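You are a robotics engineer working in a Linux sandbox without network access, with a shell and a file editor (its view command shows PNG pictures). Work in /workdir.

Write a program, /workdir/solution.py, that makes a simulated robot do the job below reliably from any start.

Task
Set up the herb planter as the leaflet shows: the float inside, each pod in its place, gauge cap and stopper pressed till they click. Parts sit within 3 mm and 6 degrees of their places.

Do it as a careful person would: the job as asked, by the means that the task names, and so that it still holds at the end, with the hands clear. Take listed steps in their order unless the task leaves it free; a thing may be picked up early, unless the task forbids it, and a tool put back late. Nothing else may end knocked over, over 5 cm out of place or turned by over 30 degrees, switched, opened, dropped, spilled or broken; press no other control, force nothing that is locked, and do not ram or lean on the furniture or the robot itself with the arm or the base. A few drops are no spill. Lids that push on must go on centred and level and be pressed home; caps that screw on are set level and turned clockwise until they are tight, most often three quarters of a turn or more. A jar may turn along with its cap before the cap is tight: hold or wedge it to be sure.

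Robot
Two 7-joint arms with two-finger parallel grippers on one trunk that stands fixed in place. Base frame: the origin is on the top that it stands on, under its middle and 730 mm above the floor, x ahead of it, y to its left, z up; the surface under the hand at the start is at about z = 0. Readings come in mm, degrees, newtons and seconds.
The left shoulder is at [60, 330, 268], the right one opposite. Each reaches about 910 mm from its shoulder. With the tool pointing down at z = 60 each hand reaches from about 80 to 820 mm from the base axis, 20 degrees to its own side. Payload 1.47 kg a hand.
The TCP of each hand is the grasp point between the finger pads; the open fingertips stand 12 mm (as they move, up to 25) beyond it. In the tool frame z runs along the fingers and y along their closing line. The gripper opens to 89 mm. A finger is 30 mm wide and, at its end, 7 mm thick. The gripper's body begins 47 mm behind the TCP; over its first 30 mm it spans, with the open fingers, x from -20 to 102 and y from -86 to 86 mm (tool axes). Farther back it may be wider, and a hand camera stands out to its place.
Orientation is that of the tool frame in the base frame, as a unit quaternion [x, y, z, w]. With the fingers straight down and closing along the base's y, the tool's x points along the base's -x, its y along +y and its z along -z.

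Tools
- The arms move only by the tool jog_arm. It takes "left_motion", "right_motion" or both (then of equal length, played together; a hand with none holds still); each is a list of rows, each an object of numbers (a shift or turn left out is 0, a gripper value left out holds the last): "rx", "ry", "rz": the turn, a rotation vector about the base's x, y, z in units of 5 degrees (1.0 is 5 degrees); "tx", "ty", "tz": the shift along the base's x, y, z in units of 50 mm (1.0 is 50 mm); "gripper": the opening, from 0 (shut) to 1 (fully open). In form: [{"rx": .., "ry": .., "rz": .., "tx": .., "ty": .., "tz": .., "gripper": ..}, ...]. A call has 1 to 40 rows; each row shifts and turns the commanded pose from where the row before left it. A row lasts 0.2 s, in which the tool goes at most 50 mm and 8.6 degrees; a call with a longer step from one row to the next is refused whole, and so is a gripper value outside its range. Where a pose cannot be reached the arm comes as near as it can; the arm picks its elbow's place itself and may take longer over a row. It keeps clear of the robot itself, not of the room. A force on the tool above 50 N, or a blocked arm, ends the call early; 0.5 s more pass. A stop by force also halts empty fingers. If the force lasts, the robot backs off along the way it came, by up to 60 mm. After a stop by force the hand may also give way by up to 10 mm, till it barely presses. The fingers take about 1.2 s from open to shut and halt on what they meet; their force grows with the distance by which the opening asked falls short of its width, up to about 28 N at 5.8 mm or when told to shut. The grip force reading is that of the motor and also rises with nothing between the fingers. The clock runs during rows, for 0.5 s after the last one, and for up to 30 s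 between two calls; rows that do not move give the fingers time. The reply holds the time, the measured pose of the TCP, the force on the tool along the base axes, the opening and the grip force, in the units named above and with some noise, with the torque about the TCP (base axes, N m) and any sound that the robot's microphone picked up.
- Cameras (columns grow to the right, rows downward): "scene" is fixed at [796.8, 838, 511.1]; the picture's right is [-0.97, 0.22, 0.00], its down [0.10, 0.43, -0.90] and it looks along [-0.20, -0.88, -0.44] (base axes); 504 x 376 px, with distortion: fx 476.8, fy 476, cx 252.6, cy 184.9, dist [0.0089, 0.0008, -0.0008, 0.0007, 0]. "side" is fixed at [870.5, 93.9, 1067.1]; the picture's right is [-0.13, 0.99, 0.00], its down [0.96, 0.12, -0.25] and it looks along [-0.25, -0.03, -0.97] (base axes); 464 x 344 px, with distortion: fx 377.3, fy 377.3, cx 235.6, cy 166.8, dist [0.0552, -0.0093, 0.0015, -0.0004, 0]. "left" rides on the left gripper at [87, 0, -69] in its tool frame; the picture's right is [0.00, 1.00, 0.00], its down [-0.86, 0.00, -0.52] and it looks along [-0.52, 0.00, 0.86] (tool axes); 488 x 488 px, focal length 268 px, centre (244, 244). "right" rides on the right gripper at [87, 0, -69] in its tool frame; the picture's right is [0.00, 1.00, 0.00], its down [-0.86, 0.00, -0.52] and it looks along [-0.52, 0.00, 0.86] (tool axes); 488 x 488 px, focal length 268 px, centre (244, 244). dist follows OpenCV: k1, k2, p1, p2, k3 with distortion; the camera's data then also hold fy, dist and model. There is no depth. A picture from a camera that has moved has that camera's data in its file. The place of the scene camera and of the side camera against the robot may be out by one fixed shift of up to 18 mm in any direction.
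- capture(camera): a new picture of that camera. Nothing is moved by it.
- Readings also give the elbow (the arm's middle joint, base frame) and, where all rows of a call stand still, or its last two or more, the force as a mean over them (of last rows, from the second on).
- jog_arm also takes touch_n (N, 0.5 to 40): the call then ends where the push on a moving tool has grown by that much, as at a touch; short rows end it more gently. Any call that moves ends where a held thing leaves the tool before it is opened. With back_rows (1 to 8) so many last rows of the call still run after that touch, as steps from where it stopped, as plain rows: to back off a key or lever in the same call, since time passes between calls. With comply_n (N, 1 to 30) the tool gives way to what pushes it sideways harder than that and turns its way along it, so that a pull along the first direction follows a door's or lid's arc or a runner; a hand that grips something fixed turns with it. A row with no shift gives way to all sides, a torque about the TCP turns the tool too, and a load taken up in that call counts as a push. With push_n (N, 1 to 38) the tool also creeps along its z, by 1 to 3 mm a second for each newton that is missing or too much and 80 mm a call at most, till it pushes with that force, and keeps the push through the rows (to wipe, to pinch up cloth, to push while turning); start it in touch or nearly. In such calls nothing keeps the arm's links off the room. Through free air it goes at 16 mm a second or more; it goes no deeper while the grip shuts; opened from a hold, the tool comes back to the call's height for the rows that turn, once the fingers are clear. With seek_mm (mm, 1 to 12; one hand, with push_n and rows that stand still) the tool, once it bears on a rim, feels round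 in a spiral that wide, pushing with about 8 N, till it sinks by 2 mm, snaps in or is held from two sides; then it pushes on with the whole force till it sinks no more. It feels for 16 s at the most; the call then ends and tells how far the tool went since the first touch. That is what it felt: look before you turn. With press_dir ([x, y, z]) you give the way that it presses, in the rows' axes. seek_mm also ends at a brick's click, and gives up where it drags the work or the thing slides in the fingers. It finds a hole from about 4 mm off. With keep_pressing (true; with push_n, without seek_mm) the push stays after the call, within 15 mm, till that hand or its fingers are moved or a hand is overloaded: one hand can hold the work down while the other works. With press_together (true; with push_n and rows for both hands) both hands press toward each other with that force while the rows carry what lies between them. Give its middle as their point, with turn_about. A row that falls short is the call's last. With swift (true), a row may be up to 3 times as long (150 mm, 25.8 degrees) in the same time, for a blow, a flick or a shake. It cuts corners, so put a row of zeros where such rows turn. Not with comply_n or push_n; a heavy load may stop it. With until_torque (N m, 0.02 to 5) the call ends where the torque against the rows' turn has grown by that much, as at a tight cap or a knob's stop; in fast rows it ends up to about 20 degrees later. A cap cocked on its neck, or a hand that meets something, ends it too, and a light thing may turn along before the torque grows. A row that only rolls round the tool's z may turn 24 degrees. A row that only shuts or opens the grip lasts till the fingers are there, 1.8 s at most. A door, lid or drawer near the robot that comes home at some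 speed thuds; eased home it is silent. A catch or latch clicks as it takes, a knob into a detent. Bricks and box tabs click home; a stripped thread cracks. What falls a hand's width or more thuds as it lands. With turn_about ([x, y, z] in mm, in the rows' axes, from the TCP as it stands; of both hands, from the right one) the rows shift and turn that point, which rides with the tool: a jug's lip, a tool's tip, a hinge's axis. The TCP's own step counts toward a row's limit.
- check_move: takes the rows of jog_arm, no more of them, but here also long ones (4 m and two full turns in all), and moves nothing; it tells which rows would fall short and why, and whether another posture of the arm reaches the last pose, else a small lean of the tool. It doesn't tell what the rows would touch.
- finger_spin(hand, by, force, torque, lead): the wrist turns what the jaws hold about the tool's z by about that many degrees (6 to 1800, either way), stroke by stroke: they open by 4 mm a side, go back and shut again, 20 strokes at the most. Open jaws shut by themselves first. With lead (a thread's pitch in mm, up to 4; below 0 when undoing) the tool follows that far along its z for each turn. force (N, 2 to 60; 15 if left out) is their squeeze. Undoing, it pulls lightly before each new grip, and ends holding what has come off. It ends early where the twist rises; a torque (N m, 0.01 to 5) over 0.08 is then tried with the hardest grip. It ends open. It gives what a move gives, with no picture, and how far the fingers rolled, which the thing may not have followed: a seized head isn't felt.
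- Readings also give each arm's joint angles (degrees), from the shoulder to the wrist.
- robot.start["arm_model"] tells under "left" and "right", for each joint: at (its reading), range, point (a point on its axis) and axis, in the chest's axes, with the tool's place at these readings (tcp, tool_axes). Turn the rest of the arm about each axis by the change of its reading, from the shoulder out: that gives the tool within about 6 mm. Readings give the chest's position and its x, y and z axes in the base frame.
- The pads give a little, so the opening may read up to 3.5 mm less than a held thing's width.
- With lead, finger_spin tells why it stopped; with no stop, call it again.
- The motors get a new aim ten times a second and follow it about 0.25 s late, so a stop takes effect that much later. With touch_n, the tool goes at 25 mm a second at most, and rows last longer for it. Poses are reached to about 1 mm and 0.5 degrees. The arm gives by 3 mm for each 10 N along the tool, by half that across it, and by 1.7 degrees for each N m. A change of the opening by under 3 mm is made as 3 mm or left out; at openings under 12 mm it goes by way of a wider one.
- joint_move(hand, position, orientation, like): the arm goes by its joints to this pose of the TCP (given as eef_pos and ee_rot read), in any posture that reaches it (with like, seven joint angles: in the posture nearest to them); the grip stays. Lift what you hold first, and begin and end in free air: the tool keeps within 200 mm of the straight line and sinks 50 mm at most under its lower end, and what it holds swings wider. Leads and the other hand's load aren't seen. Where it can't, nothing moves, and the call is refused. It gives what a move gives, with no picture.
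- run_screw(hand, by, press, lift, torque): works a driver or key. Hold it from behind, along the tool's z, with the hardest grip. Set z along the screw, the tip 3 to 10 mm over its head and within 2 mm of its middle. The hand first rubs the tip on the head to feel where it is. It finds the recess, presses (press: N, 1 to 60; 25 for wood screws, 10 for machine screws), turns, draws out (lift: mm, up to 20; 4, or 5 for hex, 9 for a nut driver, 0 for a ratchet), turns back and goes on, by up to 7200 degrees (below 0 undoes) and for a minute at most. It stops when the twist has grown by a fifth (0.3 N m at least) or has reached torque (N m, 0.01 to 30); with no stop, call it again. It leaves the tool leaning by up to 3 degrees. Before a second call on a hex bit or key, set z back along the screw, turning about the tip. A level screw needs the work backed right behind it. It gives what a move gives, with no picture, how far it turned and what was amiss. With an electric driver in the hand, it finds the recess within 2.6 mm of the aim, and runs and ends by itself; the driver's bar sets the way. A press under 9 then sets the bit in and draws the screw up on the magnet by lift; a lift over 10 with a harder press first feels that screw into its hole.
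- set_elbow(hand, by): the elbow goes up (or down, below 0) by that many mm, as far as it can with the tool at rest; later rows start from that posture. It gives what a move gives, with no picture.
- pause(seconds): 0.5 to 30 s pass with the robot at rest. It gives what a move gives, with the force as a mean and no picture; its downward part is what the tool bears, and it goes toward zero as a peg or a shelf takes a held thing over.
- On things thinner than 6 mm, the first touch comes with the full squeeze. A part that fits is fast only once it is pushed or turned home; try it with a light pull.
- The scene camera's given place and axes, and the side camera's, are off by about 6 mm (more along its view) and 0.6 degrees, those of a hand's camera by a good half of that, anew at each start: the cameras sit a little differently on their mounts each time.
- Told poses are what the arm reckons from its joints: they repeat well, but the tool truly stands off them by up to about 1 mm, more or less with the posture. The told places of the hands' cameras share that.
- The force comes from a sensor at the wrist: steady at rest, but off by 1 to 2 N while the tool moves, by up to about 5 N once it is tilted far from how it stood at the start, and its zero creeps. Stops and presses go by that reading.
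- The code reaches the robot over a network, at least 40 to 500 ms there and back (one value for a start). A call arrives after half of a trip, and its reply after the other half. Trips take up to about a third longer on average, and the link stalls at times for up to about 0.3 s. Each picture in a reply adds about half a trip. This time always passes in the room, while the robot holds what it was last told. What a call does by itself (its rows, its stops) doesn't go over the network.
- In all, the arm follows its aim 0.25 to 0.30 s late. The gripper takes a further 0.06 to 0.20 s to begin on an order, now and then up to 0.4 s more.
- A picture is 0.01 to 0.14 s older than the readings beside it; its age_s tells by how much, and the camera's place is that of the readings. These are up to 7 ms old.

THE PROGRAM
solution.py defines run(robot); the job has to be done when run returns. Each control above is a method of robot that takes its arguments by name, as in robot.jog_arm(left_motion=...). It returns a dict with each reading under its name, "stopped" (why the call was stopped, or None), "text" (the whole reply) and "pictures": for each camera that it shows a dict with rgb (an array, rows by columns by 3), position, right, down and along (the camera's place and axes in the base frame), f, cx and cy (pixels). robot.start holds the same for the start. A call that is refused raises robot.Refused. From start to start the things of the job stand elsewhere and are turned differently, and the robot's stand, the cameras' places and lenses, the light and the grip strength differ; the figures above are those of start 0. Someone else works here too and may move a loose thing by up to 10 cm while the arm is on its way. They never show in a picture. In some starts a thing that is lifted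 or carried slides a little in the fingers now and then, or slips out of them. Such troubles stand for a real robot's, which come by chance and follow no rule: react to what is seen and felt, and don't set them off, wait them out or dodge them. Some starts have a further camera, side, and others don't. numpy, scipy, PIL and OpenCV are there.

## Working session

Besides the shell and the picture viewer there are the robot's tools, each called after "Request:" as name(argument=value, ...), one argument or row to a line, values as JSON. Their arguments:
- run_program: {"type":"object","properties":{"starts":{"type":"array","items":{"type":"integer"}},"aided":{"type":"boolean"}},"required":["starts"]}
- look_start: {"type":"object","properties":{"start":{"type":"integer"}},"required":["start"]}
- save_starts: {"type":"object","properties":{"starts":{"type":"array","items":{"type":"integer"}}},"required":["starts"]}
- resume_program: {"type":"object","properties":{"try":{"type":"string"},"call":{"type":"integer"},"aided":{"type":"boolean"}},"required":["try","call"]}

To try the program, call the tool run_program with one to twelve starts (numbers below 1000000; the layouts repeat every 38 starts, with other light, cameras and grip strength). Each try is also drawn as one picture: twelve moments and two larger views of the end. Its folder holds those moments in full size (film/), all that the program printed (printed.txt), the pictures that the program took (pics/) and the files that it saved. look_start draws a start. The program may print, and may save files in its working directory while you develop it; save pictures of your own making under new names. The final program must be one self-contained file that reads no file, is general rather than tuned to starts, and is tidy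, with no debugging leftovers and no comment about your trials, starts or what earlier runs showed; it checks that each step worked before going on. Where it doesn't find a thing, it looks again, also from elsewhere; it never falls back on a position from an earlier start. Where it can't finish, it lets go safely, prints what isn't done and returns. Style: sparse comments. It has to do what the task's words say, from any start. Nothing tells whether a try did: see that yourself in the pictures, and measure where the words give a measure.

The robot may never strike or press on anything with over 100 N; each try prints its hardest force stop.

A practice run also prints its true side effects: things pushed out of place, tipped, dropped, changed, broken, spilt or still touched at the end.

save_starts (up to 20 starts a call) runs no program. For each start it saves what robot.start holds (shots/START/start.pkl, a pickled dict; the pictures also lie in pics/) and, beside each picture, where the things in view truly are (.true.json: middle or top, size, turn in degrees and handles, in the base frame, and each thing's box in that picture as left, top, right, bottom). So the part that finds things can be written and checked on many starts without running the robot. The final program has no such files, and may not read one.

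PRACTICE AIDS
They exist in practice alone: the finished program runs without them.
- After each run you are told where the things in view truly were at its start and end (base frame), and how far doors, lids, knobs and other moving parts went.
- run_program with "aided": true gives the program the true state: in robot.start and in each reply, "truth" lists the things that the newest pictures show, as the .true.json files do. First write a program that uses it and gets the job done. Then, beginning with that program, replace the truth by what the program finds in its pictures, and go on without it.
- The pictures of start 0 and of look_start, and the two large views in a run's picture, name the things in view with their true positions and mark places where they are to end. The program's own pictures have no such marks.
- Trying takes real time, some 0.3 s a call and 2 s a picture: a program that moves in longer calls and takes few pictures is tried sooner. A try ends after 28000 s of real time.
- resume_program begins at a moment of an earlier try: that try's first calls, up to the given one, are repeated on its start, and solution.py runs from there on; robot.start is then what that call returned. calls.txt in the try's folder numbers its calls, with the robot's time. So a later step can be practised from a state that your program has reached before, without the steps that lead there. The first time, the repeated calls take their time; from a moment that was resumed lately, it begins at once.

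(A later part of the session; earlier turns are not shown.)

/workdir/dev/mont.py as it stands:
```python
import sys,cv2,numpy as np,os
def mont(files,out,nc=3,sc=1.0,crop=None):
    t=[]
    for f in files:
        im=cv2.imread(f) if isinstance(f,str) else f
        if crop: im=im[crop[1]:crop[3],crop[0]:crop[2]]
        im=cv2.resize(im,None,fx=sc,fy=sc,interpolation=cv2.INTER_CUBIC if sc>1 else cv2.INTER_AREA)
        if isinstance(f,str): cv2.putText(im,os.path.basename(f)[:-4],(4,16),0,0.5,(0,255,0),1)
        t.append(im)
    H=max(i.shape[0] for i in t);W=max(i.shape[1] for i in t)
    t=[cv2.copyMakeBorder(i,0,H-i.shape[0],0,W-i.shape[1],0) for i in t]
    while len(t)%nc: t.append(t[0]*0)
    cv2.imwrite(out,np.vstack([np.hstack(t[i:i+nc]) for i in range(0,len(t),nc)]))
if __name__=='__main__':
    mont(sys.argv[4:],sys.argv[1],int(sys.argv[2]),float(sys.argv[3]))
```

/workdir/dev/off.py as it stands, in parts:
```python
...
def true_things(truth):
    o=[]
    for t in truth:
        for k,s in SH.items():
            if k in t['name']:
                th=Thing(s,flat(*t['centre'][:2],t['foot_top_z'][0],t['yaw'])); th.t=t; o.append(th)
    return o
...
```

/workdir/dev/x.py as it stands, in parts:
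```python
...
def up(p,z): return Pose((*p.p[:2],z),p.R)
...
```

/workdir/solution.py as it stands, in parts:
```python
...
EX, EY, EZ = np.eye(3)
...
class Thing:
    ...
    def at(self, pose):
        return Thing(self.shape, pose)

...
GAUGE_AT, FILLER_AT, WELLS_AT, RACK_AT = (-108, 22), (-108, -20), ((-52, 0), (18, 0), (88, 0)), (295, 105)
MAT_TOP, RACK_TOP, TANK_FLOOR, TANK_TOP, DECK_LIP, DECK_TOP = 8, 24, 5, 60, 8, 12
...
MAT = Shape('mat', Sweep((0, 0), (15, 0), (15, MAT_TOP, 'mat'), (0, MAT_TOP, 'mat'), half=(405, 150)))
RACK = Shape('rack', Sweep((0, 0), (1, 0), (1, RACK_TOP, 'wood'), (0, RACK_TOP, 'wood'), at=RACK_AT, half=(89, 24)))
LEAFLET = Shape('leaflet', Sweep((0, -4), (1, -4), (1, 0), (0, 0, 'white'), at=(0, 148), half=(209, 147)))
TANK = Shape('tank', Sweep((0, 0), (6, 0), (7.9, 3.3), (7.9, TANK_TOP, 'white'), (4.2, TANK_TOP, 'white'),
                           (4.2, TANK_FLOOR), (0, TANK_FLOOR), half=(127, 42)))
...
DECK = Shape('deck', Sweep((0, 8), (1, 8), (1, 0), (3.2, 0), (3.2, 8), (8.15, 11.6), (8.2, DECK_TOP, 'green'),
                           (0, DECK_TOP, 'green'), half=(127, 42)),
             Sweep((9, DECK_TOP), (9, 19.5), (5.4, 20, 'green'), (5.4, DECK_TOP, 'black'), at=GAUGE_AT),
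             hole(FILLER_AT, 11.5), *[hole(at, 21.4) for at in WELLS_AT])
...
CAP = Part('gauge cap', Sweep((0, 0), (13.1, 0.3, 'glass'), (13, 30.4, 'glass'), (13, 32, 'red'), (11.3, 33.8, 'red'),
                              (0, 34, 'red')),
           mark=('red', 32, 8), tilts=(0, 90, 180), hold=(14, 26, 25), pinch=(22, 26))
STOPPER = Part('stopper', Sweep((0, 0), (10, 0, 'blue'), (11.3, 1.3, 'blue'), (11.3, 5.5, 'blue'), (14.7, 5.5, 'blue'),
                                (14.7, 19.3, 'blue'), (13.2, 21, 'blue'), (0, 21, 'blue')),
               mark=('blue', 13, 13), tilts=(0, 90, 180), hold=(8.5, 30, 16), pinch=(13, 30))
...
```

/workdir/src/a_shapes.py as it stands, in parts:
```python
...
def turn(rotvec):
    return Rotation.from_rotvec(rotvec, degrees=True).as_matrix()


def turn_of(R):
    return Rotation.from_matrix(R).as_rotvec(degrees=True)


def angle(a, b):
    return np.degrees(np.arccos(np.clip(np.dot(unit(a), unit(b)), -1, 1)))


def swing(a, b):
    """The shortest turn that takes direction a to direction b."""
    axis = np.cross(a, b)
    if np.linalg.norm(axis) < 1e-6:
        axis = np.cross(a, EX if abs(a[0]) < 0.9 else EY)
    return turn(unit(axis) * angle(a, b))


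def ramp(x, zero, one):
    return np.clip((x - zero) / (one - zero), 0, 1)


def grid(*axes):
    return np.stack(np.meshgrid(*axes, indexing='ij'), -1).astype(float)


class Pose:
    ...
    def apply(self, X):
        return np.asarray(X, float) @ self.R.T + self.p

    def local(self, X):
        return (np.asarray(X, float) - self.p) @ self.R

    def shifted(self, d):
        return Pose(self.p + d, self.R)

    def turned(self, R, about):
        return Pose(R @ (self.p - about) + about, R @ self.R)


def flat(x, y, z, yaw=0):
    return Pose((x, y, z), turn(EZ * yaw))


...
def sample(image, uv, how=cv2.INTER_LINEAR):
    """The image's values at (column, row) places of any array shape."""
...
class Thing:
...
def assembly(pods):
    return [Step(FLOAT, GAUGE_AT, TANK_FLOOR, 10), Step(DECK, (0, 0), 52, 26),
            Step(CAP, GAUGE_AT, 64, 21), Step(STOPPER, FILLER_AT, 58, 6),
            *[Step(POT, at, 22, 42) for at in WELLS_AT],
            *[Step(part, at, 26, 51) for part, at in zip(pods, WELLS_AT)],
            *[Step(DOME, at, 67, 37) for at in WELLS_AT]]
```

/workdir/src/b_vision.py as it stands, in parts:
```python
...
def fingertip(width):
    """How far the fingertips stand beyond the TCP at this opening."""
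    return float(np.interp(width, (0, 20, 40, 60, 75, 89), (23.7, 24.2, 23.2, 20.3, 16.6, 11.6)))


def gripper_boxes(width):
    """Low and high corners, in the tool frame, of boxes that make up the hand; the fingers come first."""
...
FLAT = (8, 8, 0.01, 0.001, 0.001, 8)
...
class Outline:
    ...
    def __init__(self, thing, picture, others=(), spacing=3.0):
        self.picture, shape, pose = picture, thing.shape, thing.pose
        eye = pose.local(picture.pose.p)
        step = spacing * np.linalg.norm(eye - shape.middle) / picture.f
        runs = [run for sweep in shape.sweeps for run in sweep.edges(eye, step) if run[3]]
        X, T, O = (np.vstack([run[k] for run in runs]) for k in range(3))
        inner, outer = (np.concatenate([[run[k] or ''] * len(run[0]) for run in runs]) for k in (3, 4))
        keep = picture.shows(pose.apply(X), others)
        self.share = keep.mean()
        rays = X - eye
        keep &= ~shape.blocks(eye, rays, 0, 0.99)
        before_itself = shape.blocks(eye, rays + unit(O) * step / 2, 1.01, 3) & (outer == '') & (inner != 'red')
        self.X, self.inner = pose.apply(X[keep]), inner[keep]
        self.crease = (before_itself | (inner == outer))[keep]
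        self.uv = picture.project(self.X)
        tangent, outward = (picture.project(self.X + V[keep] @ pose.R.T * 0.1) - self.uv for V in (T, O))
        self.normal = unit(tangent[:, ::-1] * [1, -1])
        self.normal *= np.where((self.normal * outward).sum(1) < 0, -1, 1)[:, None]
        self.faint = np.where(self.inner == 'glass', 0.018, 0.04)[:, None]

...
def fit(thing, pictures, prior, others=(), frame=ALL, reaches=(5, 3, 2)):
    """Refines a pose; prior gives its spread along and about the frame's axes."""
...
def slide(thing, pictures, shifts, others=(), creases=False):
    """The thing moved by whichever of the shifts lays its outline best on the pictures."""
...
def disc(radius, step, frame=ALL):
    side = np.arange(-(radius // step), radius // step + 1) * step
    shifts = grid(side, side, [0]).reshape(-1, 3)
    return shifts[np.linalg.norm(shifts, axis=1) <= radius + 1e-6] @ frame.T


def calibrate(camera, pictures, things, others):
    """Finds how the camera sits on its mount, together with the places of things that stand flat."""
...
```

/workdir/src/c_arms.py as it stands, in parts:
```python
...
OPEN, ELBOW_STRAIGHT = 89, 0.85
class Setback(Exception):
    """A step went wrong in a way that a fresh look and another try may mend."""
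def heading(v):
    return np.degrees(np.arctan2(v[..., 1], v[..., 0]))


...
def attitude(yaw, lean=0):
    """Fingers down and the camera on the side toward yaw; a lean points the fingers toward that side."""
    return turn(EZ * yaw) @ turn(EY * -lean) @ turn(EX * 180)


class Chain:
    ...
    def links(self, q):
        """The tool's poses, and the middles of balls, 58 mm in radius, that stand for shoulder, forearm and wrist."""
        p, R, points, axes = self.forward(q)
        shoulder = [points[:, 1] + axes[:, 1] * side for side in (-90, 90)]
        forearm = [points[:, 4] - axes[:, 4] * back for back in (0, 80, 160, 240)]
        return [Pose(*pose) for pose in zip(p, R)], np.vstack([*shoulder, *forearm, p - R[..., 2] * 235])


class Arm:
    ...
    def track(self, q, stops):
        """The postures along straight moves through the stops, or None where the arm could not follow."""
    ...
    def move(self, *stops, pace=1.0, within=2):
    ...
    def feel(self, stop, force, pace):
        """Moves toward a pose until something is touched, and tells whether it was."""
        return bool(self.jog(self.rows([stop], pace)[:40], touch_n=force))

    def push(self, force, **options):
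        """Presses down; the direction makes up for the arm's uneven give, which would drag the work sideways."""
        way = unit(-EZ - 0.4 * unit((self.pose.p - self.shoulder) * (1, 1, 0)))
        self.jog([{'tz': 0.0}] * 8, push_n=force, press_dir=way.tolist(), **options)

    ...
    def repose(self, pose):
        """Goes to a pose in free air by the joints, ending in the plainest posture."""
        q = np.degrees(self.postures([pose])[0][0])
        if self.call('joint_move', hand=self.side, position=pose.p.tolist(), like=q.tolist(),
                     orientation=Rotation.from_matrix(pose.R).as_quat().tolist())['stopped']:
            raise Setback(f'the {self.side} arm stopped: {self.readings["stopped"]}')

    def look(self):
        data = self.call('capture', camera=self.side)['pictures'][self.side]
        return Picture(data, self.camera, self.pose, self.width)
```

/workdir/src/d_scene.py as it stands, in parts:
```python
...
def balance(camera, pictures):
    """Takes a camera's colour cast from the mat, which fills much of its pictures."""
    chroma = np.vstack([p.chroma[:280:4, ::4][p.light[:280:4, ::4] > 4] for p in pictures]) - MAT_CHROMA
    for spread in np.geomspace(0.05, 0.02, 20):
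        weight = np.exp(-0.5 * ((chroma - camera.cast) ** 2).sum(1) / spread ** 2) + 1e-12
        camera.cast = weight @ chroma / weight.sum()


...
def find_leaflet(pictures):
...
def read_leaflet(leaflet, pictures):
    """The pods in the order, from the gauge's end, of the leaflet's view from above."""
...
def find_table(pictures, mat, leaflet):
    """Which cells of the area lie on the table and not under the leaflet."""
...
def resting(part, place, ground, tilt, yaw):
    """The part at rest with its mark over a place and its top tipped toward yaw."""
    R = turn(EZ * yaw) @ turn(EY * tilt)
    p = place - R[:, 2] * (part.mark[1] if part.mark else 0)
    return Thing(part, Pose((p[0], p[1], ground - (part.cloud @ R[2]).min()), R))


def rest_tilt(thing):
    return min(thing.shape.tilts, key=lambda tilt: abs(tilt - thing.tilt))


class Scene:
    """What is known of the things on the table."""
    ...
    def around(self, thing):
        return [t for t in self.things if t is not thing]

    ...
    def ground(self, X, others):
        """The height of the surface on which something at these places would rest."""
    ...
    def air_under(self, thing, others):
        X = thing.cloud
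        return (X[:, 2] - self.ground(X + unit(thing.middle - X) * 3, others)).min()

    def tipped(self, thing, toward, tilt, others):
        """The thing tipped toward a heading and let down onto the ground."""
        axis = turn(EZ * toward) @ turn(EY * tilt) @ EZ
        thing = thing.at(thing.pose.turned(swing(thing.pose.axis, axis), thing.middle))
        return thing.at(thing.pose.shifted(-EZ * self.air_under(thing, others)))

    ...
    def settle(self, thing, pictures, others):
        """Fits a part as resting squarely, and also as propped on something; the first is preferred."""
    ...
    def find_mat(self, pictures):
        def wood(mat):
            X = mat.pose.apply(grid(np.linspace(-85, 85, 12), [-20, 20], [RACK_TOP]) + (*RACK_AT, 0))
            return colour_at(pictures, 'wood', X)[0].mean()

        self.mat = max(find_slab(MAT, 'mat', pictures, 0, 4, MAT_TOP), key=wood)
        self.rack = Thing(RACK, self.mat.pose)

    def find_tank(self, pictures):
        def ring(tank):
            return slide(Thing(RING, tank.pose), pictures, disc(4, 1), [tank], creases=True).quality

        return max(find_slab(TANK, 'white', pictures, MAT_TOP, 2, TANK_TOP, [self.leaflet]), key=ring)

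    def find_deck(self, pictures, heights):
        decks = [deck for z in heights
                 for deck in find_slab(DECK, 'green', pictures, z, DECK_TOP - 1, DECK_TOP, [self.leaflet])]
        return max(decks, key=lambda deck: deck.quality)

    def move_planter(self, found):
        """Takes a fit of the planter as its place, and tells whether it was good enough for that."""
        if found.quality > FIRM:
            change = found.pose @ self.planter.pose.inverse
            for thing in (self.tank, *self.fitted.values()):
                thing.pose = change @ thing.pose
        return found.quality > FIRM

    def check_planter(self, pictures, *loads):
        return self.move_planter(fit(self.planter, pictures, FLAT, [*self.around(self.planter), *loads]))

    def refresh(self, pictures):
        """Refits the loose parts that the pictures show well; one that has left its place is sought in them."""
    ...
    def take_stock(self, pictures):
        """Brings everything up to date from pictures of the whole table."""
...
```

```bash
cd /workdir && sed -i "s/self.faint = np.where(self.inner == 'glass', 0.018, 0.04)/self.faint = np.where(np.isin(self.inner, ('glass', 'yellow')), 0.018, 0.04)/" src/b_vision.py && cat > src/e_plan.py <<'E'


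# ---------------------------------------------------------------- planning

LENS, SIGHT = np.array([87, 0, -69]), np.array([-0.36, 0, 0.93])
CORNERS = np.array(list(itertools.product((0, 1), repeat=3)))
CARRYING, EMPTY = 15, 35

# The tool's pose on a thing, the thing in the tool's frame, and the direction from which the hand comes.
Grip = namedtuple('Grip', 'pose load width opening way cost')
Transfer = namedtuple('Transfer', 'arm grip goal place final')


def hand_corners(pose, width):
    boxes = gripper_boxes(width)
    return pose.apply(np.where(CORNERS[:, None], boxes[:, 1], boxes[:, 0]).reshape(-1, 3))


def holds(thing):
    """Grips from above for setting a part in; the deck is held by the web between two wells."""
    tip, width, most = thing.shape.hold
    centre, yaws = ((-17, 0), (90, 270)) if thing.shape is DECK else ((0, 0), range(0, 360, 15))
    for yaw, lean in itertools.product(yaws, np.linspace(0, most, 2 + most // 12)):
        R = attitude(yaw, lean)
        tool = Pose((*centre, tip + 15 * np.sin(np.radians(lean))) - R[:, 2] * fingertip(width), R)
        for margin in (20, 10):
            yield Grip(thing.pose @ tool, thing.at(tool.inverse), width, width + margin, thing.pose.axis,
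                       lean / 30 + (20 - margin) / 8)


def pinches(thing):
    """Grips across a lying or upturned part, at leans that leave room to turn it over."""
    height, width = thing.shape.pinch
    for yaw in [heading(thing.pose.axis)] if thing.tilt < 150 else range(0, 360, 30):
        rolled = Pose(thing.pose.p, turn(EZ * yaw) @ turn(EY * thing.tilt))
        for side, lean, x, depth in itertools.product((0, 180), (-38, -20, 0, 20, 38, 45, 52, 59), (-7, 0, 7),
                                                      (6, 10, 16)):
            R = attitude(yaw + side, lean)
            tool = Pose(rolled.apply(EZ * height) - R @ (x, 0, fingertip(width) - depth), R)
            yield Grip(tool, thing.at(tool.inverse @ rolled), width, width + 18, EZ,
                       abs(lean) / 90 + abs(x) / 25 + (16 - depth) / 16)


def poised(grip):
    """The pose from which the fingers come down on a thing."""
    rise = ((grip.pose.apply(grip.load.shape.cloud @ grip.load.pose.R.T + grip.load.pose.p) @ grip.way).max()
            - (hand_corners(grip.pose, grip.opening) @ grip.way).min())
    return grip.pose.shifted(grip.way * (rise + 10))


class Planner:
    """Chooses grips, views and routes that keep the arm clear of everything but the thing that it handles."""

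    def __init__(self, scene, handled=None, whim=0.0):
        self.scene, self.others, self.whim = scene, scene.around(handled), whim
        self.clouds = [thing.cloud for thing in self.others]
        self.relief = scene.ground(AREA, self.others).astype('f4')
        self.top = max([90] + [t.cloud[:, 2].max() for t in scene.things if t is not scene.leaflet])

    def headroom(self, pose, width):
        X = hand_corners(pose, width)
        return (X[:, 2] - sample(self.relief, (X - AREA[0, 0])[:, 1::-1] / CELL, cv2.INTER_NEAREST)).min()

    def gaps(self, pose, width, clouds):
        boxes = gripper_boxes(width)
        boxes[:2, 1, 2] -= 2
        gaps = []
        for cloud in clouds:
            X = pose.local(cloud)
            X = X[(abs(X - (22, 0, -88)) < (100, 104, 130)).all(1)][:, None]
            outside = np.maximum(np.maximum(boxes[:, 0] - X, X - boxes[:, 1]), 0)
            gaps.append(np.sqrt((outside ** 2).sum(2).min(initial=400)))
        return np.array(gaps)

    def rate(self, arm, poses, widths):
        """The cost of each pose for a hand with these (shut, open) widths; infinite where it can't be taken."""
        postures, sound = arm.postures(poses)
        costs = np.full(len(poses), np.inf)
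        for k in np.flatnonzero(sound):
            if self.headroom(poses[k], widths[k][0]) > 1.5 and abs(arm.twist(poses[k])) < 168:
                gaps = self.gaps(poses[k], widths[k][1], self.clouds)
                if gaps.min(initial=20) > 2.5:
                    costs[k] = (3 * (ramp(gaps, 16, 0) ** 2).sum() + (arm.twist(poses[k]) / 200) ** 2
                                + ramp(postures[k, 3], 1.3, 0.7) + ramp(arm.mirror * poses[k].p[1], -50, 350))
        return costs + self.whim * np.random.random(len(poses))

    def above(self, pose, width, load=None):
        """The pose raised till the hand, and its load, would pass over everything but the leaflet."""
        lowest = hand_corners(pose, width)[:, 2].min()
        if load:
            lowest = min(lowest, pose.apply(load.cloud)[:, 2].min() + EMPTY - CARRYING)
        return pose.shifted(EZ * max(0, self.top + EMPTY - lowest))

    def margin(self, arm, postures, width, load=None):
        """How near the links come to anything, and the hand and its load to the leaflet."""
        poses, balls = arm.chain.links(postures)
        margins = [20] + [thing.distance(balls).min() - 58 for thing in self.others]
        if self.scene.leaflet:
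            page = [self.scene.leaflet.cloud]
            margins += [self.gaps(pose, width, page)[0] for pose in poses]
            margins += [self.scene.leaflet.distance(pose.apply(load.cloud)).min() for pose in poses if load]
        return min(margins)

    def roomiest(self, routes):
        """Of (margin, route) pairs, the first with ample room, or else the one with most."""
        best = 2.5, None
        for margin, route in routes:
            if margin > 15:
                return route
            best = max(best, (margin, route), key=lambda pair: pair[0])
        return best[1]

    def carry(self, arm, q, start, end, grip):
        """Stops that lead a load up, across and to above the end; None where the arm can't do that."""
        z = max(self.above(pose, grip.width, grip.load).p[2] for pose in (start, end))
        a, b = (Pose((*pose.p[:2], z), pose.R) for pose in (start, end))
        middle = np.maximum((a.p + b.p) / 2, (520, -999, 0))

        def routes():
            for via in ([], [Pose(b.p, a.R)], [Pose(a.p, b.R)], [Pose(middle, a.R), Pose(middle, b.R)],
                        [Pose((520, a.p[1], z), a.R)], [Pose((520, b.p[1], z), b.R)]):
                postures = arm.track(q, [start, a, *via, b, end])
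                if postures is not None:
                    yield self.margin(arm, postures, grip.width, grip.load), [a, *via, b]

        return self.roomiest(routes())

    def hops(self, arm, end):
        """Poses for the joints to pass on the empty hand's way to a pose in free air."""
        def routes():
            for via in ([], *[[Pose((520, y, 300), attitude(heading(np.array([520, y, 0]) - arm.shoulder)))]
                              for y in (arm.pose.p[1], end.p[1], -200 * arm.mirror)]):
                q, sound = arm.postures([*via, end])
                q = np.vstack([np.linspace(a, b, 16) for a, b in zip([arm.joints, *q], q)])
                lowest = min(hand_corners(pose, OPEN)[:, 2].min() for pose in arm.chain.links(q)[0])
                if sound.all():
                    yield min(self.margin(arm, q, OPEN), lowest - self.top), [*via, end]

        return self.roomiest(routes())

    def can_come_down(self, arm, stops, width):
        """The posture at the last stop, if the empty hand can come down through them."""
        stops = [self.above(stops[0], width), *stops]
        q, sound = arm.postures(stops[:1])
        postures = arm.track(q[0], stops) if sound[0] else None
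        return postures[-1] if postures is not None and self.margin(arm, postures, width) > 2.5 else None

    def places(self, arm, grip, goals, drop):
        """(cost, goal, tool pose) for setting a load on the goals, cheapest first; it may be let fall a little."""
        poses = [goal.pose @ grip.load.pose.inverse for goal in goals]
        short = goals[0].cloud[:, 2].min() + 2.5 - hand_corners(poses[0], grip.width)[:, 2].min()
        if short > drop + 1:
            return []
        lift = np.clip(short, 0, drop)
        poses = [pose.shifted(EZ * lift) for pose in poses]
        costs = self.rate(arm, poses, [(grip.width, grip.width + 14)] * len(poses)) + lift / 3
        costs += [np.linalg.norm(turn_of(pose.R @ grip.pose.R.T)) / 600 + np.linalg.norm(pose.p - grip.pose.p) / 1500
                  for pose in poses]
        return [(costs[k], goals[k], poses[k]) for k in np.argsort(costs) if costs[k] < np.inf]

    def transfers(self, arms, grips, goals, final):
        """Yields ways of bringing a thing to one of the goals, the best first."""
        costs = np.array([self.rate(arm, [g.pose for g in grips], [(g.width, g.opening) for g in grips])
                          for arm in arms]) + [grip.cost for grip in grips]
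        picks = iter([divmod(k, len(grips)) for k in np.argsort(costs, axis=None) if costs.flat[k] < np.inf])
        for _ in range(4):
            options = ([(costs[a, g] + cost, arms[a], grips[g], goal, place) for cost, goal, place in
                        self.places(arms[a], grips[g], goals, 0 if final else 7)[:3]] for a, g in picks
                       if self.can_come_down(arms[a], [poised(grips[g]), grips[g].pose], grips[g].opening) is not None)
            for _, arm, grip, goal, place in sorted(sum(itertools.islice(filter(None, options), 6), []),
                                                    key=lambda option: option[0]):
                q = self.can_come_down(arm, [poised(grip), grip.pose], grip.opening)
                if self.carry(arm, q, grip.pose, place, grip):
                    yield Transfer(arm, grip, goal, place, final)

    def spots(self, part, tilt):
        """The part at rest, turned in various ways, on the roomiest spots of the mat."""
        X = self.scene.mat.pose.apply(grid(np.arange(-370, 371, 20), np.arange(-120, 121, 20), [20]).reshape(-1, 3))
        room, goals = np.min([thing.distance(X) for thing in self.others], 0) - part.size, []
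        while room.max() > 8 and len(goals) < 100:
            place = X[room.argmax()]
            goals += [resting(part, place, MAT_TOP, tilt, yaw) for yaw in range(0, 360, 30)]
            room[np.linalg.norm(X - place, axis=1) < 90] = 0
        return goals

    def plan(self, arms, thing, seat, detours=2):
        """The next move of a thing: into its seat, or else to where it is nearer to that."""
        turns = [0] if thing.shape is DECK else range(0, 360, 20)
        seats = [seat.at(seat.pose @ flat(0, 0, 0, yaw)) for yaw in turns]
        upright, upturned = thing.tilt < 35, thing.tilt > 150
        direct = next(self.transfers(arms, list(holds(thing)), seats, True), None) if upright else None
        if direct or not detours or not (upright or thing.shape.pinch):
            return direct
        for tilt in thing.shape.tilts[:1] if upright else thing.shape.tilts[upturned:2]:
            goals = self.spots(thing.shape, tilt)
            grips = list(holds(thing) if upright else pinches(thing))
            for transfer in itertools.islice(self.transfers(arms, grips, goals, False), 4 * bool(goals)):
                if upturned or self.plan(arms, transfer.goal, seat, detours - 1 if tilt else 0):
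                    return transfer
        return None

    def viewpoint(self, arm, target, twist, lean, distance):
        """A pose in free air that shows a point, as near as can be to the wished twist and lean."""
        poses = []
        for t, a in sorted(itertools.product(range(-140, 141, 20), (-10, 0, 10, 20, 30)),
                           key=lambda ta: abs(ta[0] - twist) + 2 * abs(ta[1] - lean)):
            R = attitude(heading(target - arm.shoulder) + t * arm.mirror, a)
            pose = Pose(target - R @ (SIGHT * distance + LENS), R)
            rise = self.above(pose, OPEN).p[2] - pose.p[2]
            poses.append(pose.shifted(R @ SIGHT * rise / (R @ SIGHT)[2]))
        for pose, q, sound in zip(poses, *arm.postures(poses)):
            if sound and self.margin(arm, q[None], OPEN) > 15:
                return pose
        return None
E
cat > src/f_job.py <<'E'


# ---------------------------------------------------------------- the job

MOVES_PER_STEP = 10
CLOSE_VIEWS = ((-70, -10, 170), (70, -10, 170))
CALIBRATION_VIEWS = ((0, (-80, 10, 300)), (-110, (-40, 10, 150)), (0, (20, 10, 290)), (110, (70, 10, 150)),
                     (0, (140, 10, 250)))


class Job:
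    def __init__(self, robot):
        readings = dict(robot.start)
        self.arms = [Arm(robot, readings, side) for side in ('left', 'right')]
        self.scene, self.whim, self.surveys = Scene(), 0.0, 0
        self.holding = None

    def planner(self, handled=None):
        return Planner(self.scene, handled, self.whim)

    def nearest(self, point):
        return min(self.arms, key=lambda arm: np.linalg.norm(arm.shoulder - point))

    def travel(self, arm, pose, width=None):
        """Brings an empty hand to a pose from above, with the other arm out of the way."""
        for other in self.arms:
            if other is not arm and pose is not arm.rest and np.linalg.norm(other.pose.p - other.rest.p) > 20:
                self.travel(other, other.rest)
        planner = self.planner()
        self.rise(arm, planner)
        if width is not None:
            arm.grip(width)
        over = planner.above(pose, arm.width)
        for hop in planner.hops(arm, over) or [arm.rest, over]:
            arm.repose(hop)
        if over.p[2] > pose.p[2] + 1:
            arm.move(pose)

    def rise(self, arm, planner):
        over = planner.above(arm.pose, arm.width)
        if over.p[2] > arm.pose.p[2] + 3:
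            arm.move(over, within=25)

    def view(self, arm, point, wishes):
        pictures = []
        for twist, lean, distance in wishes:
            pose = self.planner().viewpoint(arm, point, twist + 60 * self.whim * np.random.uniform(-1, 1), lean, distance)
            if pose:
                self.travel(arm, pose, OPEN)
                pictures.append(arm.look())
        return pictures

    def survey(self):
        """Pictures of the whole table, from other places each time."""
        dx, dy = 40 * np.sin(2.1 * self.surveys), 50 * np.sin(1.3 * self.surveys)
        self.surveys += 1
        pictures = []
        for arm in self.arms:
            for x, y in ((380, 440), (380, 260), (380, 80), (590, 80), (590, 260), (590, 440)):
                self.travel(arm, Pose((x + dx, (dy - y) * arm.mirror, 270), attitude(0, 15)), OPEN)
                pictures.append(arm.look())
        return pictures

    def get_bearings(self):
        """Finds the mat, leaflet, tank and deck, calibrates both cameras on them, and then finds the small parts."""
        scene = self.scene = Scene()
        for arm in self.arms:
            arm.move(Pose((*arm.pose.p[:2], 340), arm.pose.R))
            arm.repose(Pose((*arm.rest.p[:2], 340), arm.rest.R))
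        pictures = self.survey()
        own = {arm: [p for p in pictures if p.camera is arm.camera] for arm in self.arms}
        for arm in self.arms:
            balance(arm.camera, own[arm])
        scene.find_mat(pictures)
        scene.leaflet, deck = find_leaflet(pictures), scene.find_deck(pictures, [MAT_TOP])
        scene.tank, scene.loose = scene.find_tank(pictures), [deck]
        if min(thing.quality for thing in (scene.mat, scene.leaflet, scene.tank, deck)) < FAIR / 2:
            raise Setback('the mat, leaflet, tank and deck were not all found')
        for arm in self.arms[::-1]:
            for u, wish in CALIBRATION_VIEWS:
                own[arm] += self.view(arm, scene.tank.pose.apply((u, 0, 50)), [wish])
            if calibrate(arm.camera, own[arm], [scene.tank, deck], scene.things) < FIRM:
                raise Setback('the tank did not stay in its place')
        pictures = sum(own.values(), [])
        scene.mat, scene.leaflet = fit(scene.mat, pictures, FLAT), fit(scene.leaflet, pictures, FLAT)
        scene.rack, scene.table = Thing(RACK, scene.mat.pose), find_table(pictures, scene.mat, scene.leaflet)
        pods = read_leaflet(scene.leaflet, pictures)
        if not pods:
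            raise Setback('the leaflet could not be read')
        scene.steps = assembly(pods)
        scene.take_stock(pictures)

    def pick_out(self, part):
        found = [thing for thing in self.scene.loose if thing.shape is part]
        if not found:
            raise Setback(f'the {part.name} is not to be seen')
        return max(found, key=lambda thing: thing.quality + self.whim * np.random.random())

    def take(self, thing, transfer, pictures):
        """Grips a thing as planned, after a last look, and lifts it clear."""
        arm, grip = transfer.arm, transfer.grip
        self.travel(arm, poised(grip), grip.opening)
        last, others = arm.look(), self.scene.around(thing)
        found = self.scene.settle(thing, [*pictures, last], others)
        if fit(found, [last], np.array(FLAT) / 20, others).quality < 0.5 * found.quality:
            raise Setback(f'the {thing.shape.name} has moved')
        change = found.pose @ thing.pose.inverse
        if thing.shape is not DECK:
            change = Pose().turned(swing(thing.pose.axis, found.pose.axis), thing.middle)
            change = change.shifted(found.middle - thing.middle)
        pose = change @ grip.pose
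        arm.move(change @ poised(grip), pace=0.3)
        if arm.feel(pose, 7, pace=0.1) and np.linalg.norm(arm.pose.p - pose.p) > 3:
            raise Setback(f'the fingers met something beside the {thing.shape.name}')
        load = arm.pose.inverse @ pose @ grip.load.pose
        arm.grip(0)
        if not -4 < arm.width - grip.width < 4:
            arm.grip(grip.opening)
            raise Setback(f'the fingers missed the {thing.shape.name}')
        self.scene.loose.remove(thing)
        self.holding = arm, grip._replace(pose=arm.pose, load=thing.at(load), width=arm.width)
        arm.move(arm.pose.shifted(grip.way * 15), pace=0.15)

    def check_load(self):
        """Looks at how the load sits in the fingers, and returns the picture."""
        arm, grip = self.holding
        if arm.width < grip.width - 4:
            raise Setback(f'the {grip.load.shape.name} has slipped out')
        picture, tool = arm.look(), arm.pose
        load = grip.load.at(tool @ grip.load.pose)
        found = fit(load, [picture], (0.1, 0.1, 1.5, 0.05, 0.1, 0.05), frame=tool.R)
        starts = [load]
        if found.quality < FIRM:
            shifts = disc(15, 1.5, tool.R[:, [0, 2, 1]])
            pitched = [load.at(load.pose.turned(turn(tool.R[:, 1] * pitch), tool.apply(EZ * 15)))
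                       for pitch in range(-30, 31, 10)]
            starts.append(max((slide(guess, [picture], shifts) for guess in pitched), key=lambda t: t.quality))
        for start in starts:
            slid = fit(start, [picture], (2, 0.1, 4, 0.05, 6, 0.05), frame=tool.R)
            found = slid if slid.quality > found.quality + 0.06 else found
        self.holding = arm, grip._replace(load=Thing(load.shape, tool.inverse @ found.pose, found.quality))
        return picture

    def aim(self, goal, near):
        """The tool pose that puts the load on a goal; a round part's turn is taken from the pose near."""
        load = self.holding[1].load
        if load.shape is DECK:
            return goal.pose @ load.pose.inverse
        R = swing(near.R @ load.pose.axis, goal.pose.axis) @ near.R
        return Pose(goal.pose.p - R @ load.pose.p, R)

    def carry(self, place):
        arm, grip = self.holding
        stops = self.planner().carry(arm, arm.joints, arm.pose, place, grip)
        if not stops:
            raise Setback(f'there is no way to carry the {grip.load.shape.name}')
        arm.move(*stops, pace=0.7)

    def let_go(self):
        arm, grip = self.holding
        arm.grip(grip.width + (19 if grip.load.shape is DECK else 15))
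        self.holding = None
        arm.move(arm.pose.shifted(EZ * 25), pace=0.2, within=25)

    def set_down(self, goal, place):
        arm = self.holding[0]
        self.carry(place)
        self.check_load()
        place = self.aim(goal, place)
        place = place.shifted(EZ * max(0, 1 - self.planner().headroom(place, arm.width)))
        arm.move(place.shifted(EZ * 20), pace=0.6)
        arm.feel(place.shifted(-EZ * 3), 4, pace=0.04)
        self.let_go()
        self.scene.loose.append(goal)

    def set_in(self, k, place):
        """Lowers the load into its seat, correcting by sight at two heights and then going by feel."""
        scene, step, arm = self.scene, self.scene.steps[k], self.holding[0]
        self.carry(place)
        for height in (step.entry + 10, step.entry + 5):
            picture = self.check_load()
            grip = self.holding[1]
            if not scene.check_planter([picture], grip.load.at(arm.pose @ grip.load.pose)):
                raise Setback('the planter is not where it was')
            place = self.aim(scene.seat(k), place)
            if self.planner().gaps(place, grip.width, [t.cloud for t in scene.things]).min() < 1:
                raise Setback(f'the {step.part.name} has slid too far in the fingers')
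            arm.move(Pose((*place.p[:2], arm.pose.p[2]), place.R), place.shifted(EZ * height), pace=0.4)
        arm.clicked = False
        arm.feel(place.shifted(-EZ * 3), 4, pace=0.05)
        if arm.pose.p[2] > place.p[2] + 3.5:
            arm.push(8, seek_mm=3)
        self.let_go()

    def confirm(self, k):
        """Looks whether a part sits in its seat, and notes it as fitted or loose."""
        scene = self.scene
        arm = self.nearest(scene.seat(k).middle)
        if k == DECK_STEP:
            pictures = [p for u in (-70, 70) for p in self.view(arm, scene.seat(k).pose.apply((u, 0, 0)), CLOSE_VIEWS)]
        else:
            pictures = self.view(arm, scene.seat(k).middle, CLOSE_VIEWS)
            if not scene.check_planter(pictures, scene.seat(k)):
                raise Setback('the planter is not where it was')
        seat = scene.seat(k)
        square = fit(seat, pictures, FLAT, scene.things)
        found = max(square, fit(square, pictures, (3, 3, 3, 4, 4, 1), scene.things, reaches=(8, 6, 4, 2)),
                    key=lambda t: t.quality + 0.04 * (t is square))
        if found.quality < FAIR:
            raise Setback(f'the {seat.shape.name} is not in its seat')
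        off = found.cloud - seat.cloud
        if np.linalg.norm(off.mean(0)) > 2.7 or abs(off[:, 2]).max() > 3.2:
            scene.loose.append(found)
            return False
        scene.fitted[k] = seat
        if k == DECK_STEP:
            scene.move_planter(square)
        return True

    def press(self, k):
        """Presses a part with the shut fingertips, ever harder, till it clicks."""
        thing = self.scene.fitted[k]
        top, planner = thing.pose.apply(EZ * thing.shape.high[2]), self.planner(thing)
        poses = [Pose(top + EZ * fingertip(0), attitude(yaw)) for yaw in range(0, 360, 15)]
        costs = {arm: planner.rate(arm, poses, [(0, 0)] * len(poses)) for arm in self.arms}
        arm = min(costs, key=lambda arm: costs[arm].min())
        if costs[arm].min() == np.inf:
            raise Setback(f'the {thing.shape.name} can not be reached')
        pose = poses[costs[arm].argmin()]
        self.travel(arm, pose.shifted(EZ * 12), 0)
        arm.clicked = False
        arm.feel(pose.shifted(-EZ * 4), 3, pace=0.05)
        for force in (14, 22, 30, 38, 38):
            if not arm.clicked:
                arm.push(force)
        if not arm.clicked:
            arm.feel(arm.pose.shifted(-EZ * 6), 7, pace=0.01)
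        arm.move(pose.shifted(EZ * 25), pace=0.3, within=25)
        return arm.clicked

    def advance(self, k):
        """Makes one move toward getting step k done."""
        scene, part = self.scene, self.scene.steps[k].part
        thing = self.pick_out(part)
        if part is DECK and not scene.check_planter(self.view(self.nearest(thing.middle), scene.tank.middle, CLOSE_VIEWS)):
            raise Setback('the planter is not where it was')
        pictures = self.view(self.nearest(thing.middle), thing.middle, CLOSE_VIEWS)
        scene.refresh(pictures)
        if thing not in scene.loose:
            return
        transfer = self.planner(thing).plan(self.arms, thing, scene.seat(k))
        if not transfer:
            raise Setback(f'there is no way to take the {part.name}')
        self.take(thing, transfer, pictures)
        if not transfer.final:
            return self.set_down(transfer.goal, transfer.place)
        self.set_in(k, transfer.place)
        clicked = transfer.arm.clicked
        if self.confirm(k) and part in (CAP, STOPPER) and not (clicked or self.press(k)):
            scene.loose.append(scene.fitted.pop(k))

    def empty_hand(self):
        """Puts down whatever is held: on a free spot if there is a way, else where it is."""
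        arm, grip = self.holding
        if arm.width > grip.width - 4:
            planner = self.planner()
            goals = planner.spots(grip.load.shape, rest_tilt(grip.load.at(grip.pose @ grip.load.pose)))
            for _, goal, place in planner.places(arm, grip, goals, 7)[:6] if goals else []:
                if planner.carry(arm, arm.joints, arm.pose, place, grip):
                    return self.set_down(goal, place)
            arm.feel(arm.pose.shifted(-EZ * 170), 5, pace=0.1)
        self.let_go()

    def recover(self):
        if self.holding:
            self.empty_hand()
        self.scene.take_stock(self.survey())

    def persist(self, act, done, tries):
        """Repeats an act till it is done, with a fresh look after each setback."""
        upset = False
        for _ in range(tries):
            if done():
                break
            try:
                if upset and self.scene.table is not None:
                    self.recover()
                upset = False
                act()
            except Setback as setback:
                print('setback:', setback)
                upset, self.whim = True, min(1.0, self.whim + 0.25)
        self.whim = 0.0
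        return done()

    def work(self):
        scene_known = lambda: self.scene.table is not None
        if self.persist(self.get_bearings, scene_known, 3):
            for k in range(len(self.scene.steps)):
                if not self.persist(lambda: self.advance(k), lambda: k in self.scene.fitted, MOVES_PER_STEP):
                    break
        for arm in self.arms:
            self.travel(arm, arm.rest, OPEN)


def run(robot):
    job = Job(robot)
    job.work()
    left = [step.part.name for k, step in enumerate(job.scene.steps) if k not in job.scene.fitted]
    print('Not done: ' + ', '.join(left) if left else 'The planter is set up.')
E
cat > tmp/p1.py <<'E'
exec(open('dev/off.py').read())
TT=pickle.load(open('tmp/T.pkl','rb')); np.random.seed(1)
def true_scene(s):
    sc=Scene(); T=true_things(TT[s])
    for t in T:
        if t.shape is MAT: sc.mat=t
        elif t.shape is TANK: sc.tank=t
    for yaw in (90,270):
        sc.mat.pose=flat(*sc.mat.pose.p[:2],0,yaw)
        if sc.mat.pose.apply((*RACK_AT,0))[1]>0: break
    sc.rack=Thing(RACK,sc.mat.pose); lt=[t for t in TT[s] if 'leaflet' in t['name']][0]
    sc.leaflet=Thing(LEAFLET,flat(*lt['centre'][:2],0,lt['yaw'])@Pose((0,-92,2),turn(EX*62)))
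    for t in T:
        if t.shape in (MAT,TANK): continue
        c=np.array(t.t['centre'])
        if t.shape is CAP or t.t['tilt']>45:
            R=turn(EZ*np.random.uniform(0,360))@turn(EY*t.shape.tilts[1]); t.pose=Pose(c-R@t.shape.middle,R); t.pose=t.pose.shifted(-EZ*sc.air_under(t,[]))
        elif t.t['tilt']>5:
            g=sc.ground(t.cloud,[]); t.pose=sc.tipped(t,heading((g.mean()-g)@(t.cloud-t.middle)),15,[]).pose
        sc.loose.append(t)
    return sc
if __name__=='__main__':
  for s in map(int,sys.argv[1:]):
    rd=pickle.load(open(f'shots/{s}/start.pkl','rb')); arms=[Arm(None,rd,h) for h in ('left','right')]; sc=true_scene(s); out=[]; t0=time.time()
    for k,st in enumerate(sc.steps):
        c=[t for t in sc.loose if t.shape is st.part]
        if not c: out.append('NONE'); continue
        th=c[0]; o=''
        for _ in range(5):
            pl=Planner(sc,th); tr=pl.plan(arms,th,sc.seat(k))
            if not tr: o+='FAIL%s'%th.middle.round(); break
            lean=angle(tr.grip.pose.axis,-EZ); g=pl.gaps(tr.grip.pose,tr.grip.opening,pl.clouds).min()
            o+=tr.arm.side[0]+('%.0f'%lean if lean>1 else '')+('(g%.0f)'%g if g<8 else '')+('' if tr.final else '>')
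            if tr.final: break
            th.pose=tr.goal.pose
        sc.loose.remove(th); sc.fitted[k]=sc.seat(k); out.append(o)
    print(s,' '.join(out),'%.0fs'%(time.time()-t0),flush=True)
E
export OMP_NUM_THREADS=1; python tmp/p1.py 0 5 8 11 > tmp/o1.txt 2>&1 & python tmp/p1.py 16 26 34 36 > tmp/o2.txt 2>&1; wait; cat tmp/o1.txt tmp/o2.txt
```

```text
Traceback (most recent call last):
  File "/workdir/tmp/p1.py", line 30, in <module>
    pl=Planner(sc,th); tr=pl.plan(arms,th,sc.seat(k))
                          ~~~~~~~^^^^^^^^^^^^^^^^^^^^
  File "/workdir/src/e_plan.py", line 194, in plan
    for tilt in thing.shape.tilts[:1] if upright else thing.shape.tilts[upturned:2]:
                                                      ~~~~~~~~~~~~~~~~~^^^^^^^^^^^^
TypeError: slice indices must be integers or None or have an __index__ method
Traceback (most recent call last):
  File "/workdir/tmp/p1.py", line 30, in <module>
    pl=Planner(sc,th); tr=pl.plan(arms,th,sc.seat(k))
                          ~~~~~~~^^^^^^^^^^^^^^^^^^^^
  File "/workdir/src/e_plan.py", line 194, in plan
    for tilt in thing.shape.tilts[:1] if upright else thing.shape.tilts[upturned:2]:
                                                      ~~~~~~~~~~~~~~~~~^^^^^^^^^^^^
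TypeError: slice indices must be integers or None or have an __index__ method
```

```bash
cd /workdir && python - <<'E'
f='src/e_plan.py'; s=open(f).read()
s=s.replace("        for tilt in thing.shape.tilts[:1] if upright else thing.shape.tilts[upturned:2]:\n","        tilts = thing.shape.tilts\n        for tilt in tilts[:1] if upright else tilts[1:2] if upturned else tilts[:2]:\n")
s=s.replace('''    rise = ((grip.pose.apply(grip.load.shape.cloud @ grip.load.pose.R.T + grip.load.pose.p) @ grip.way).max()
            - (hand_corners(grip.pose, grip.opening) @ grip.way).min())
    return grip.pose.shifted(grip.way * (rise + 10))''','''    top = (grip.pose.apply(grip.load.cloud) @ grip.way).max()
    return grip.pose.shifted(grip.way * (top + 10 - (hand_corners(grip.pose, grip.opening) @ grip.way).min()))''')
open(f,'w').write(s)
E
export OMP_NUM_THREADS=1; python tmp/p1.py 0 5 8 11 > tmp/o1.txt 2>&1 & python tmp/p1.py 16 26 34 36 > tmp/o2.txt 2>&1; wait; cat tmp/o1.txt tmp/o2.txt
```

```text
0 l8 r FAIL[733. 141.  21.] l8 r r r l l l r l l 6s
5 l8 r l20>l l8 r r r l r>r l l l l 8s
8 r8 r l38>l20>l l r r r l6 l20>l12 l6 l l l15 10s
11 r r r20(g5)>r r r r r l l>l l r r l 9s
16 l8 r l>l20(g5)>l r r r r l l l l l l10 10s
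26 l8 r FAIL[651. -33.  21.] l r r r l l l r l l15 11s
34 l r r20>r l16(g6) r r l l l l l8 l l 9s
36 r r l20>l8 l r r r l l6 l r l l 7s
```

```bash
cd /workdir && python - <<'E'
f='src/e_plan.py'; s=open(f).read()
s=s.replace("abs(lean) / 90 + abs(x) / 25","abs(x) / 25")
s=s.replace("lean / 30 + (20 - margin) / 8","lean / 40 + (20 - margin) / 8")
s=s.replace('''            if self.headroom(poses[k], widths[k][0]) > 1.5 and abs(arm.twist(poses[k])) < 168:
                gaps = self.gaps(poses[k], widths[k][1], self.clouds)
                if gaps.min(initial=20) > 2.5:
                    costs[k] = (3 * (ramp(gaps, 16, 0) ** 2).sum() + (arm.twist(poses[k]) / 200) ** 2
                                + ramp(postures[k, 3], 1.3, 0.7) + ramp(arm.mirror * poses[k].p[1], -50, 350))
''','''            pose, (shut, opening) = poses[k], widths[k]
            lean, twist = angle(pose.axis, -EZ), arm.twist(pose)
            if lean < 62 and abs(twist) < 168 and self.headroom(pose, shut) > 1.5:
                gaps = self.gaps(pose, opening, self.clouds)
                if gaps.min(initial=20) > 2.5:
                    costs[k] = (3 * (ramp(gaps, 16, 0) ** 2).sum() + (twist / 200) ** 2 + (lean / 60) ** 2
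                                + ramp(postures[k, 3], 1.3, 0.7) + ramp(arm.mirror * pose.p[1], -50, 350))
''')
s=s.replace("margins = [20] + [thing","margins = [balls[:, 2].min() - MAT_TOP - 58] + [thing")
s=s.replace("        if short > drop + 1:\n","        if short > drop + 1 or angle(poses[0].axis, -EZ) > 62:\n")
s=s.replace("if lean < 62 and abs(twist) < 168 and","if abs(twist) < 168 and")
open(f,'w').write(s)
E
cat > tmp/p2.py <<'E'
__name__='x'; exec(open('tmp/p1.py').read())
for s in map(int,sys.argv[1:]):
    rd=pickle.load(open(f'shots/{s}/start.pkl','rb')); arms=[Arm(None,rd,h) for h in ('left','right')]; sc=true_scene(s); t0=time.time()
    for k in (0,1): sc.loose.remove([t for t in sc.loose if t.shape is sc.steps[k].part][0]); sc.fitted[k]=sc.seat(k)
    th=[t for t in sc.loose if t.shape is CAP][0]; c=th.middle; out=[]
    for yaw in range(0,360,45):
        R=turn(EZ*yaw)@turn(EY*90); th.pose=Pose(c-R@th.shape.middle,R); o=''
        for _ in range(5):
            pl=Planner(sc,th); tr=pl.plan(arms,th,sc.seat(2))
            if not tr: o+='FAIL'; break
            lean=angle(tr.grip.pose.axis,-EZ); g=pl.gaps(tr.grip.pose,tr.grip.opening,pl.clouds).min()
            o+=tr.arm.side[0]+('%.0f'%lean if lean>1 else '')+('(g%.0f)'%g if g<8 else '')+('' if tr.final else '>')
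            if tr.final: break
            th.pose=tr.goal.pose
        out.append(o)
    print(s,' '.join(out),'%.0fs'%(time.time()-t0),flush=True)
E
export OMP_NUM_THREADS=1; python tmp/p2.py $(seq 0 18) > tmp/o1.txt 2>&1 & python tmp/p2.py $(seq 19 37) > tmp/o2.txt 2>&1; wait; cat tmp/o1.txt tmp/o2.txt
```

```text
Still running in the background as job /tmp/bash_jobs.1000/2bb52415ad78 (pid 3101).
```

```bash
cd /workdir && cat tmp/o1.txt tmp/o2.txt
```

```text
0 FAIL FAIL FAIL FAIL FAIL FAIL FAIL FAIL 2s
Traceback (most recent call last):
  File "/workdir/tmp/p2.py", line 3, in <module>
    rd=pickle.load(open(f'shots/{s}/start.pkl','rb')); arms=[Arm(None,rd,h) for h in ('left','right')]; sc=true_scene(s); t0=time.time()
                                                                                                           ~~~~~~~~~~^^^
  File "<string>", line 11, in true_scene
IndexError: list index out of range
19 FAIL FAIL l45>l r>r52>r r45>r r52>r r59>r FAIL 29s
20 FAIL FAIL l20>l45>l8 l>l45>l8 FAIL FAIL FAIL FAIL 67s
21 FAIL FAIL FAIL r52>r r52>r r59>r r52>r FAIL 32s
22 FAIL FAIL l>l45(g3)>r8 FAIL l>r45(g6)>r l>r45(g6)>r r38>r8 FAIL 34s
23 FAIL FAIL l45>l FAIL FAIL l>r45(g3)>r8 l>l38>l FAIL 38s
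24 FAIL FAIL l52>l l>l45>l FAIL FAIL FAIL FAIL 30s
25 FAIL FAIL r>r45>r r38(g3)>r r52>r r52>r r52>r FAIL 27s
26 FAIL FAIL FAIL r>r45(g7)>r FAIL r>r52>r r>r52>r FAIL 29s
27 FAIL FAIL r20>l52>l8 r52>r r52>r r52>r r52>r FAIL 27s
28 FAIL FAIL l45(g3)>l FAIL FAIL r45>r FAIL FAIL 41s
29 FAIL FAIL l52(g3)>l l20>r38>r r45>r r20(g4)>r45>r r59>r FAIL 24s
30 FAIL FAIL l38>r17 FAIL FAIL FAIL l45>r17 FAIL 30s
31 FAIL FAIL l52>l FAIL FAIL FAIL FAIL FAIL 35s
32 FAIL FAIL FAIL FAIL FAIL r45>r r52>r FAIL 32s
33 FAIL FAIL FAIL FAIL FAIL FAIL FAIL FAIL 30s
34 FAIL FAIL l45>l FAIL FAIL r>r52>r r52>r FAIL 43s
35 FAIL l>l45>l FAIL r45>r l>r45(g7)>r r>r45>r FAIL FAIL 49s
```

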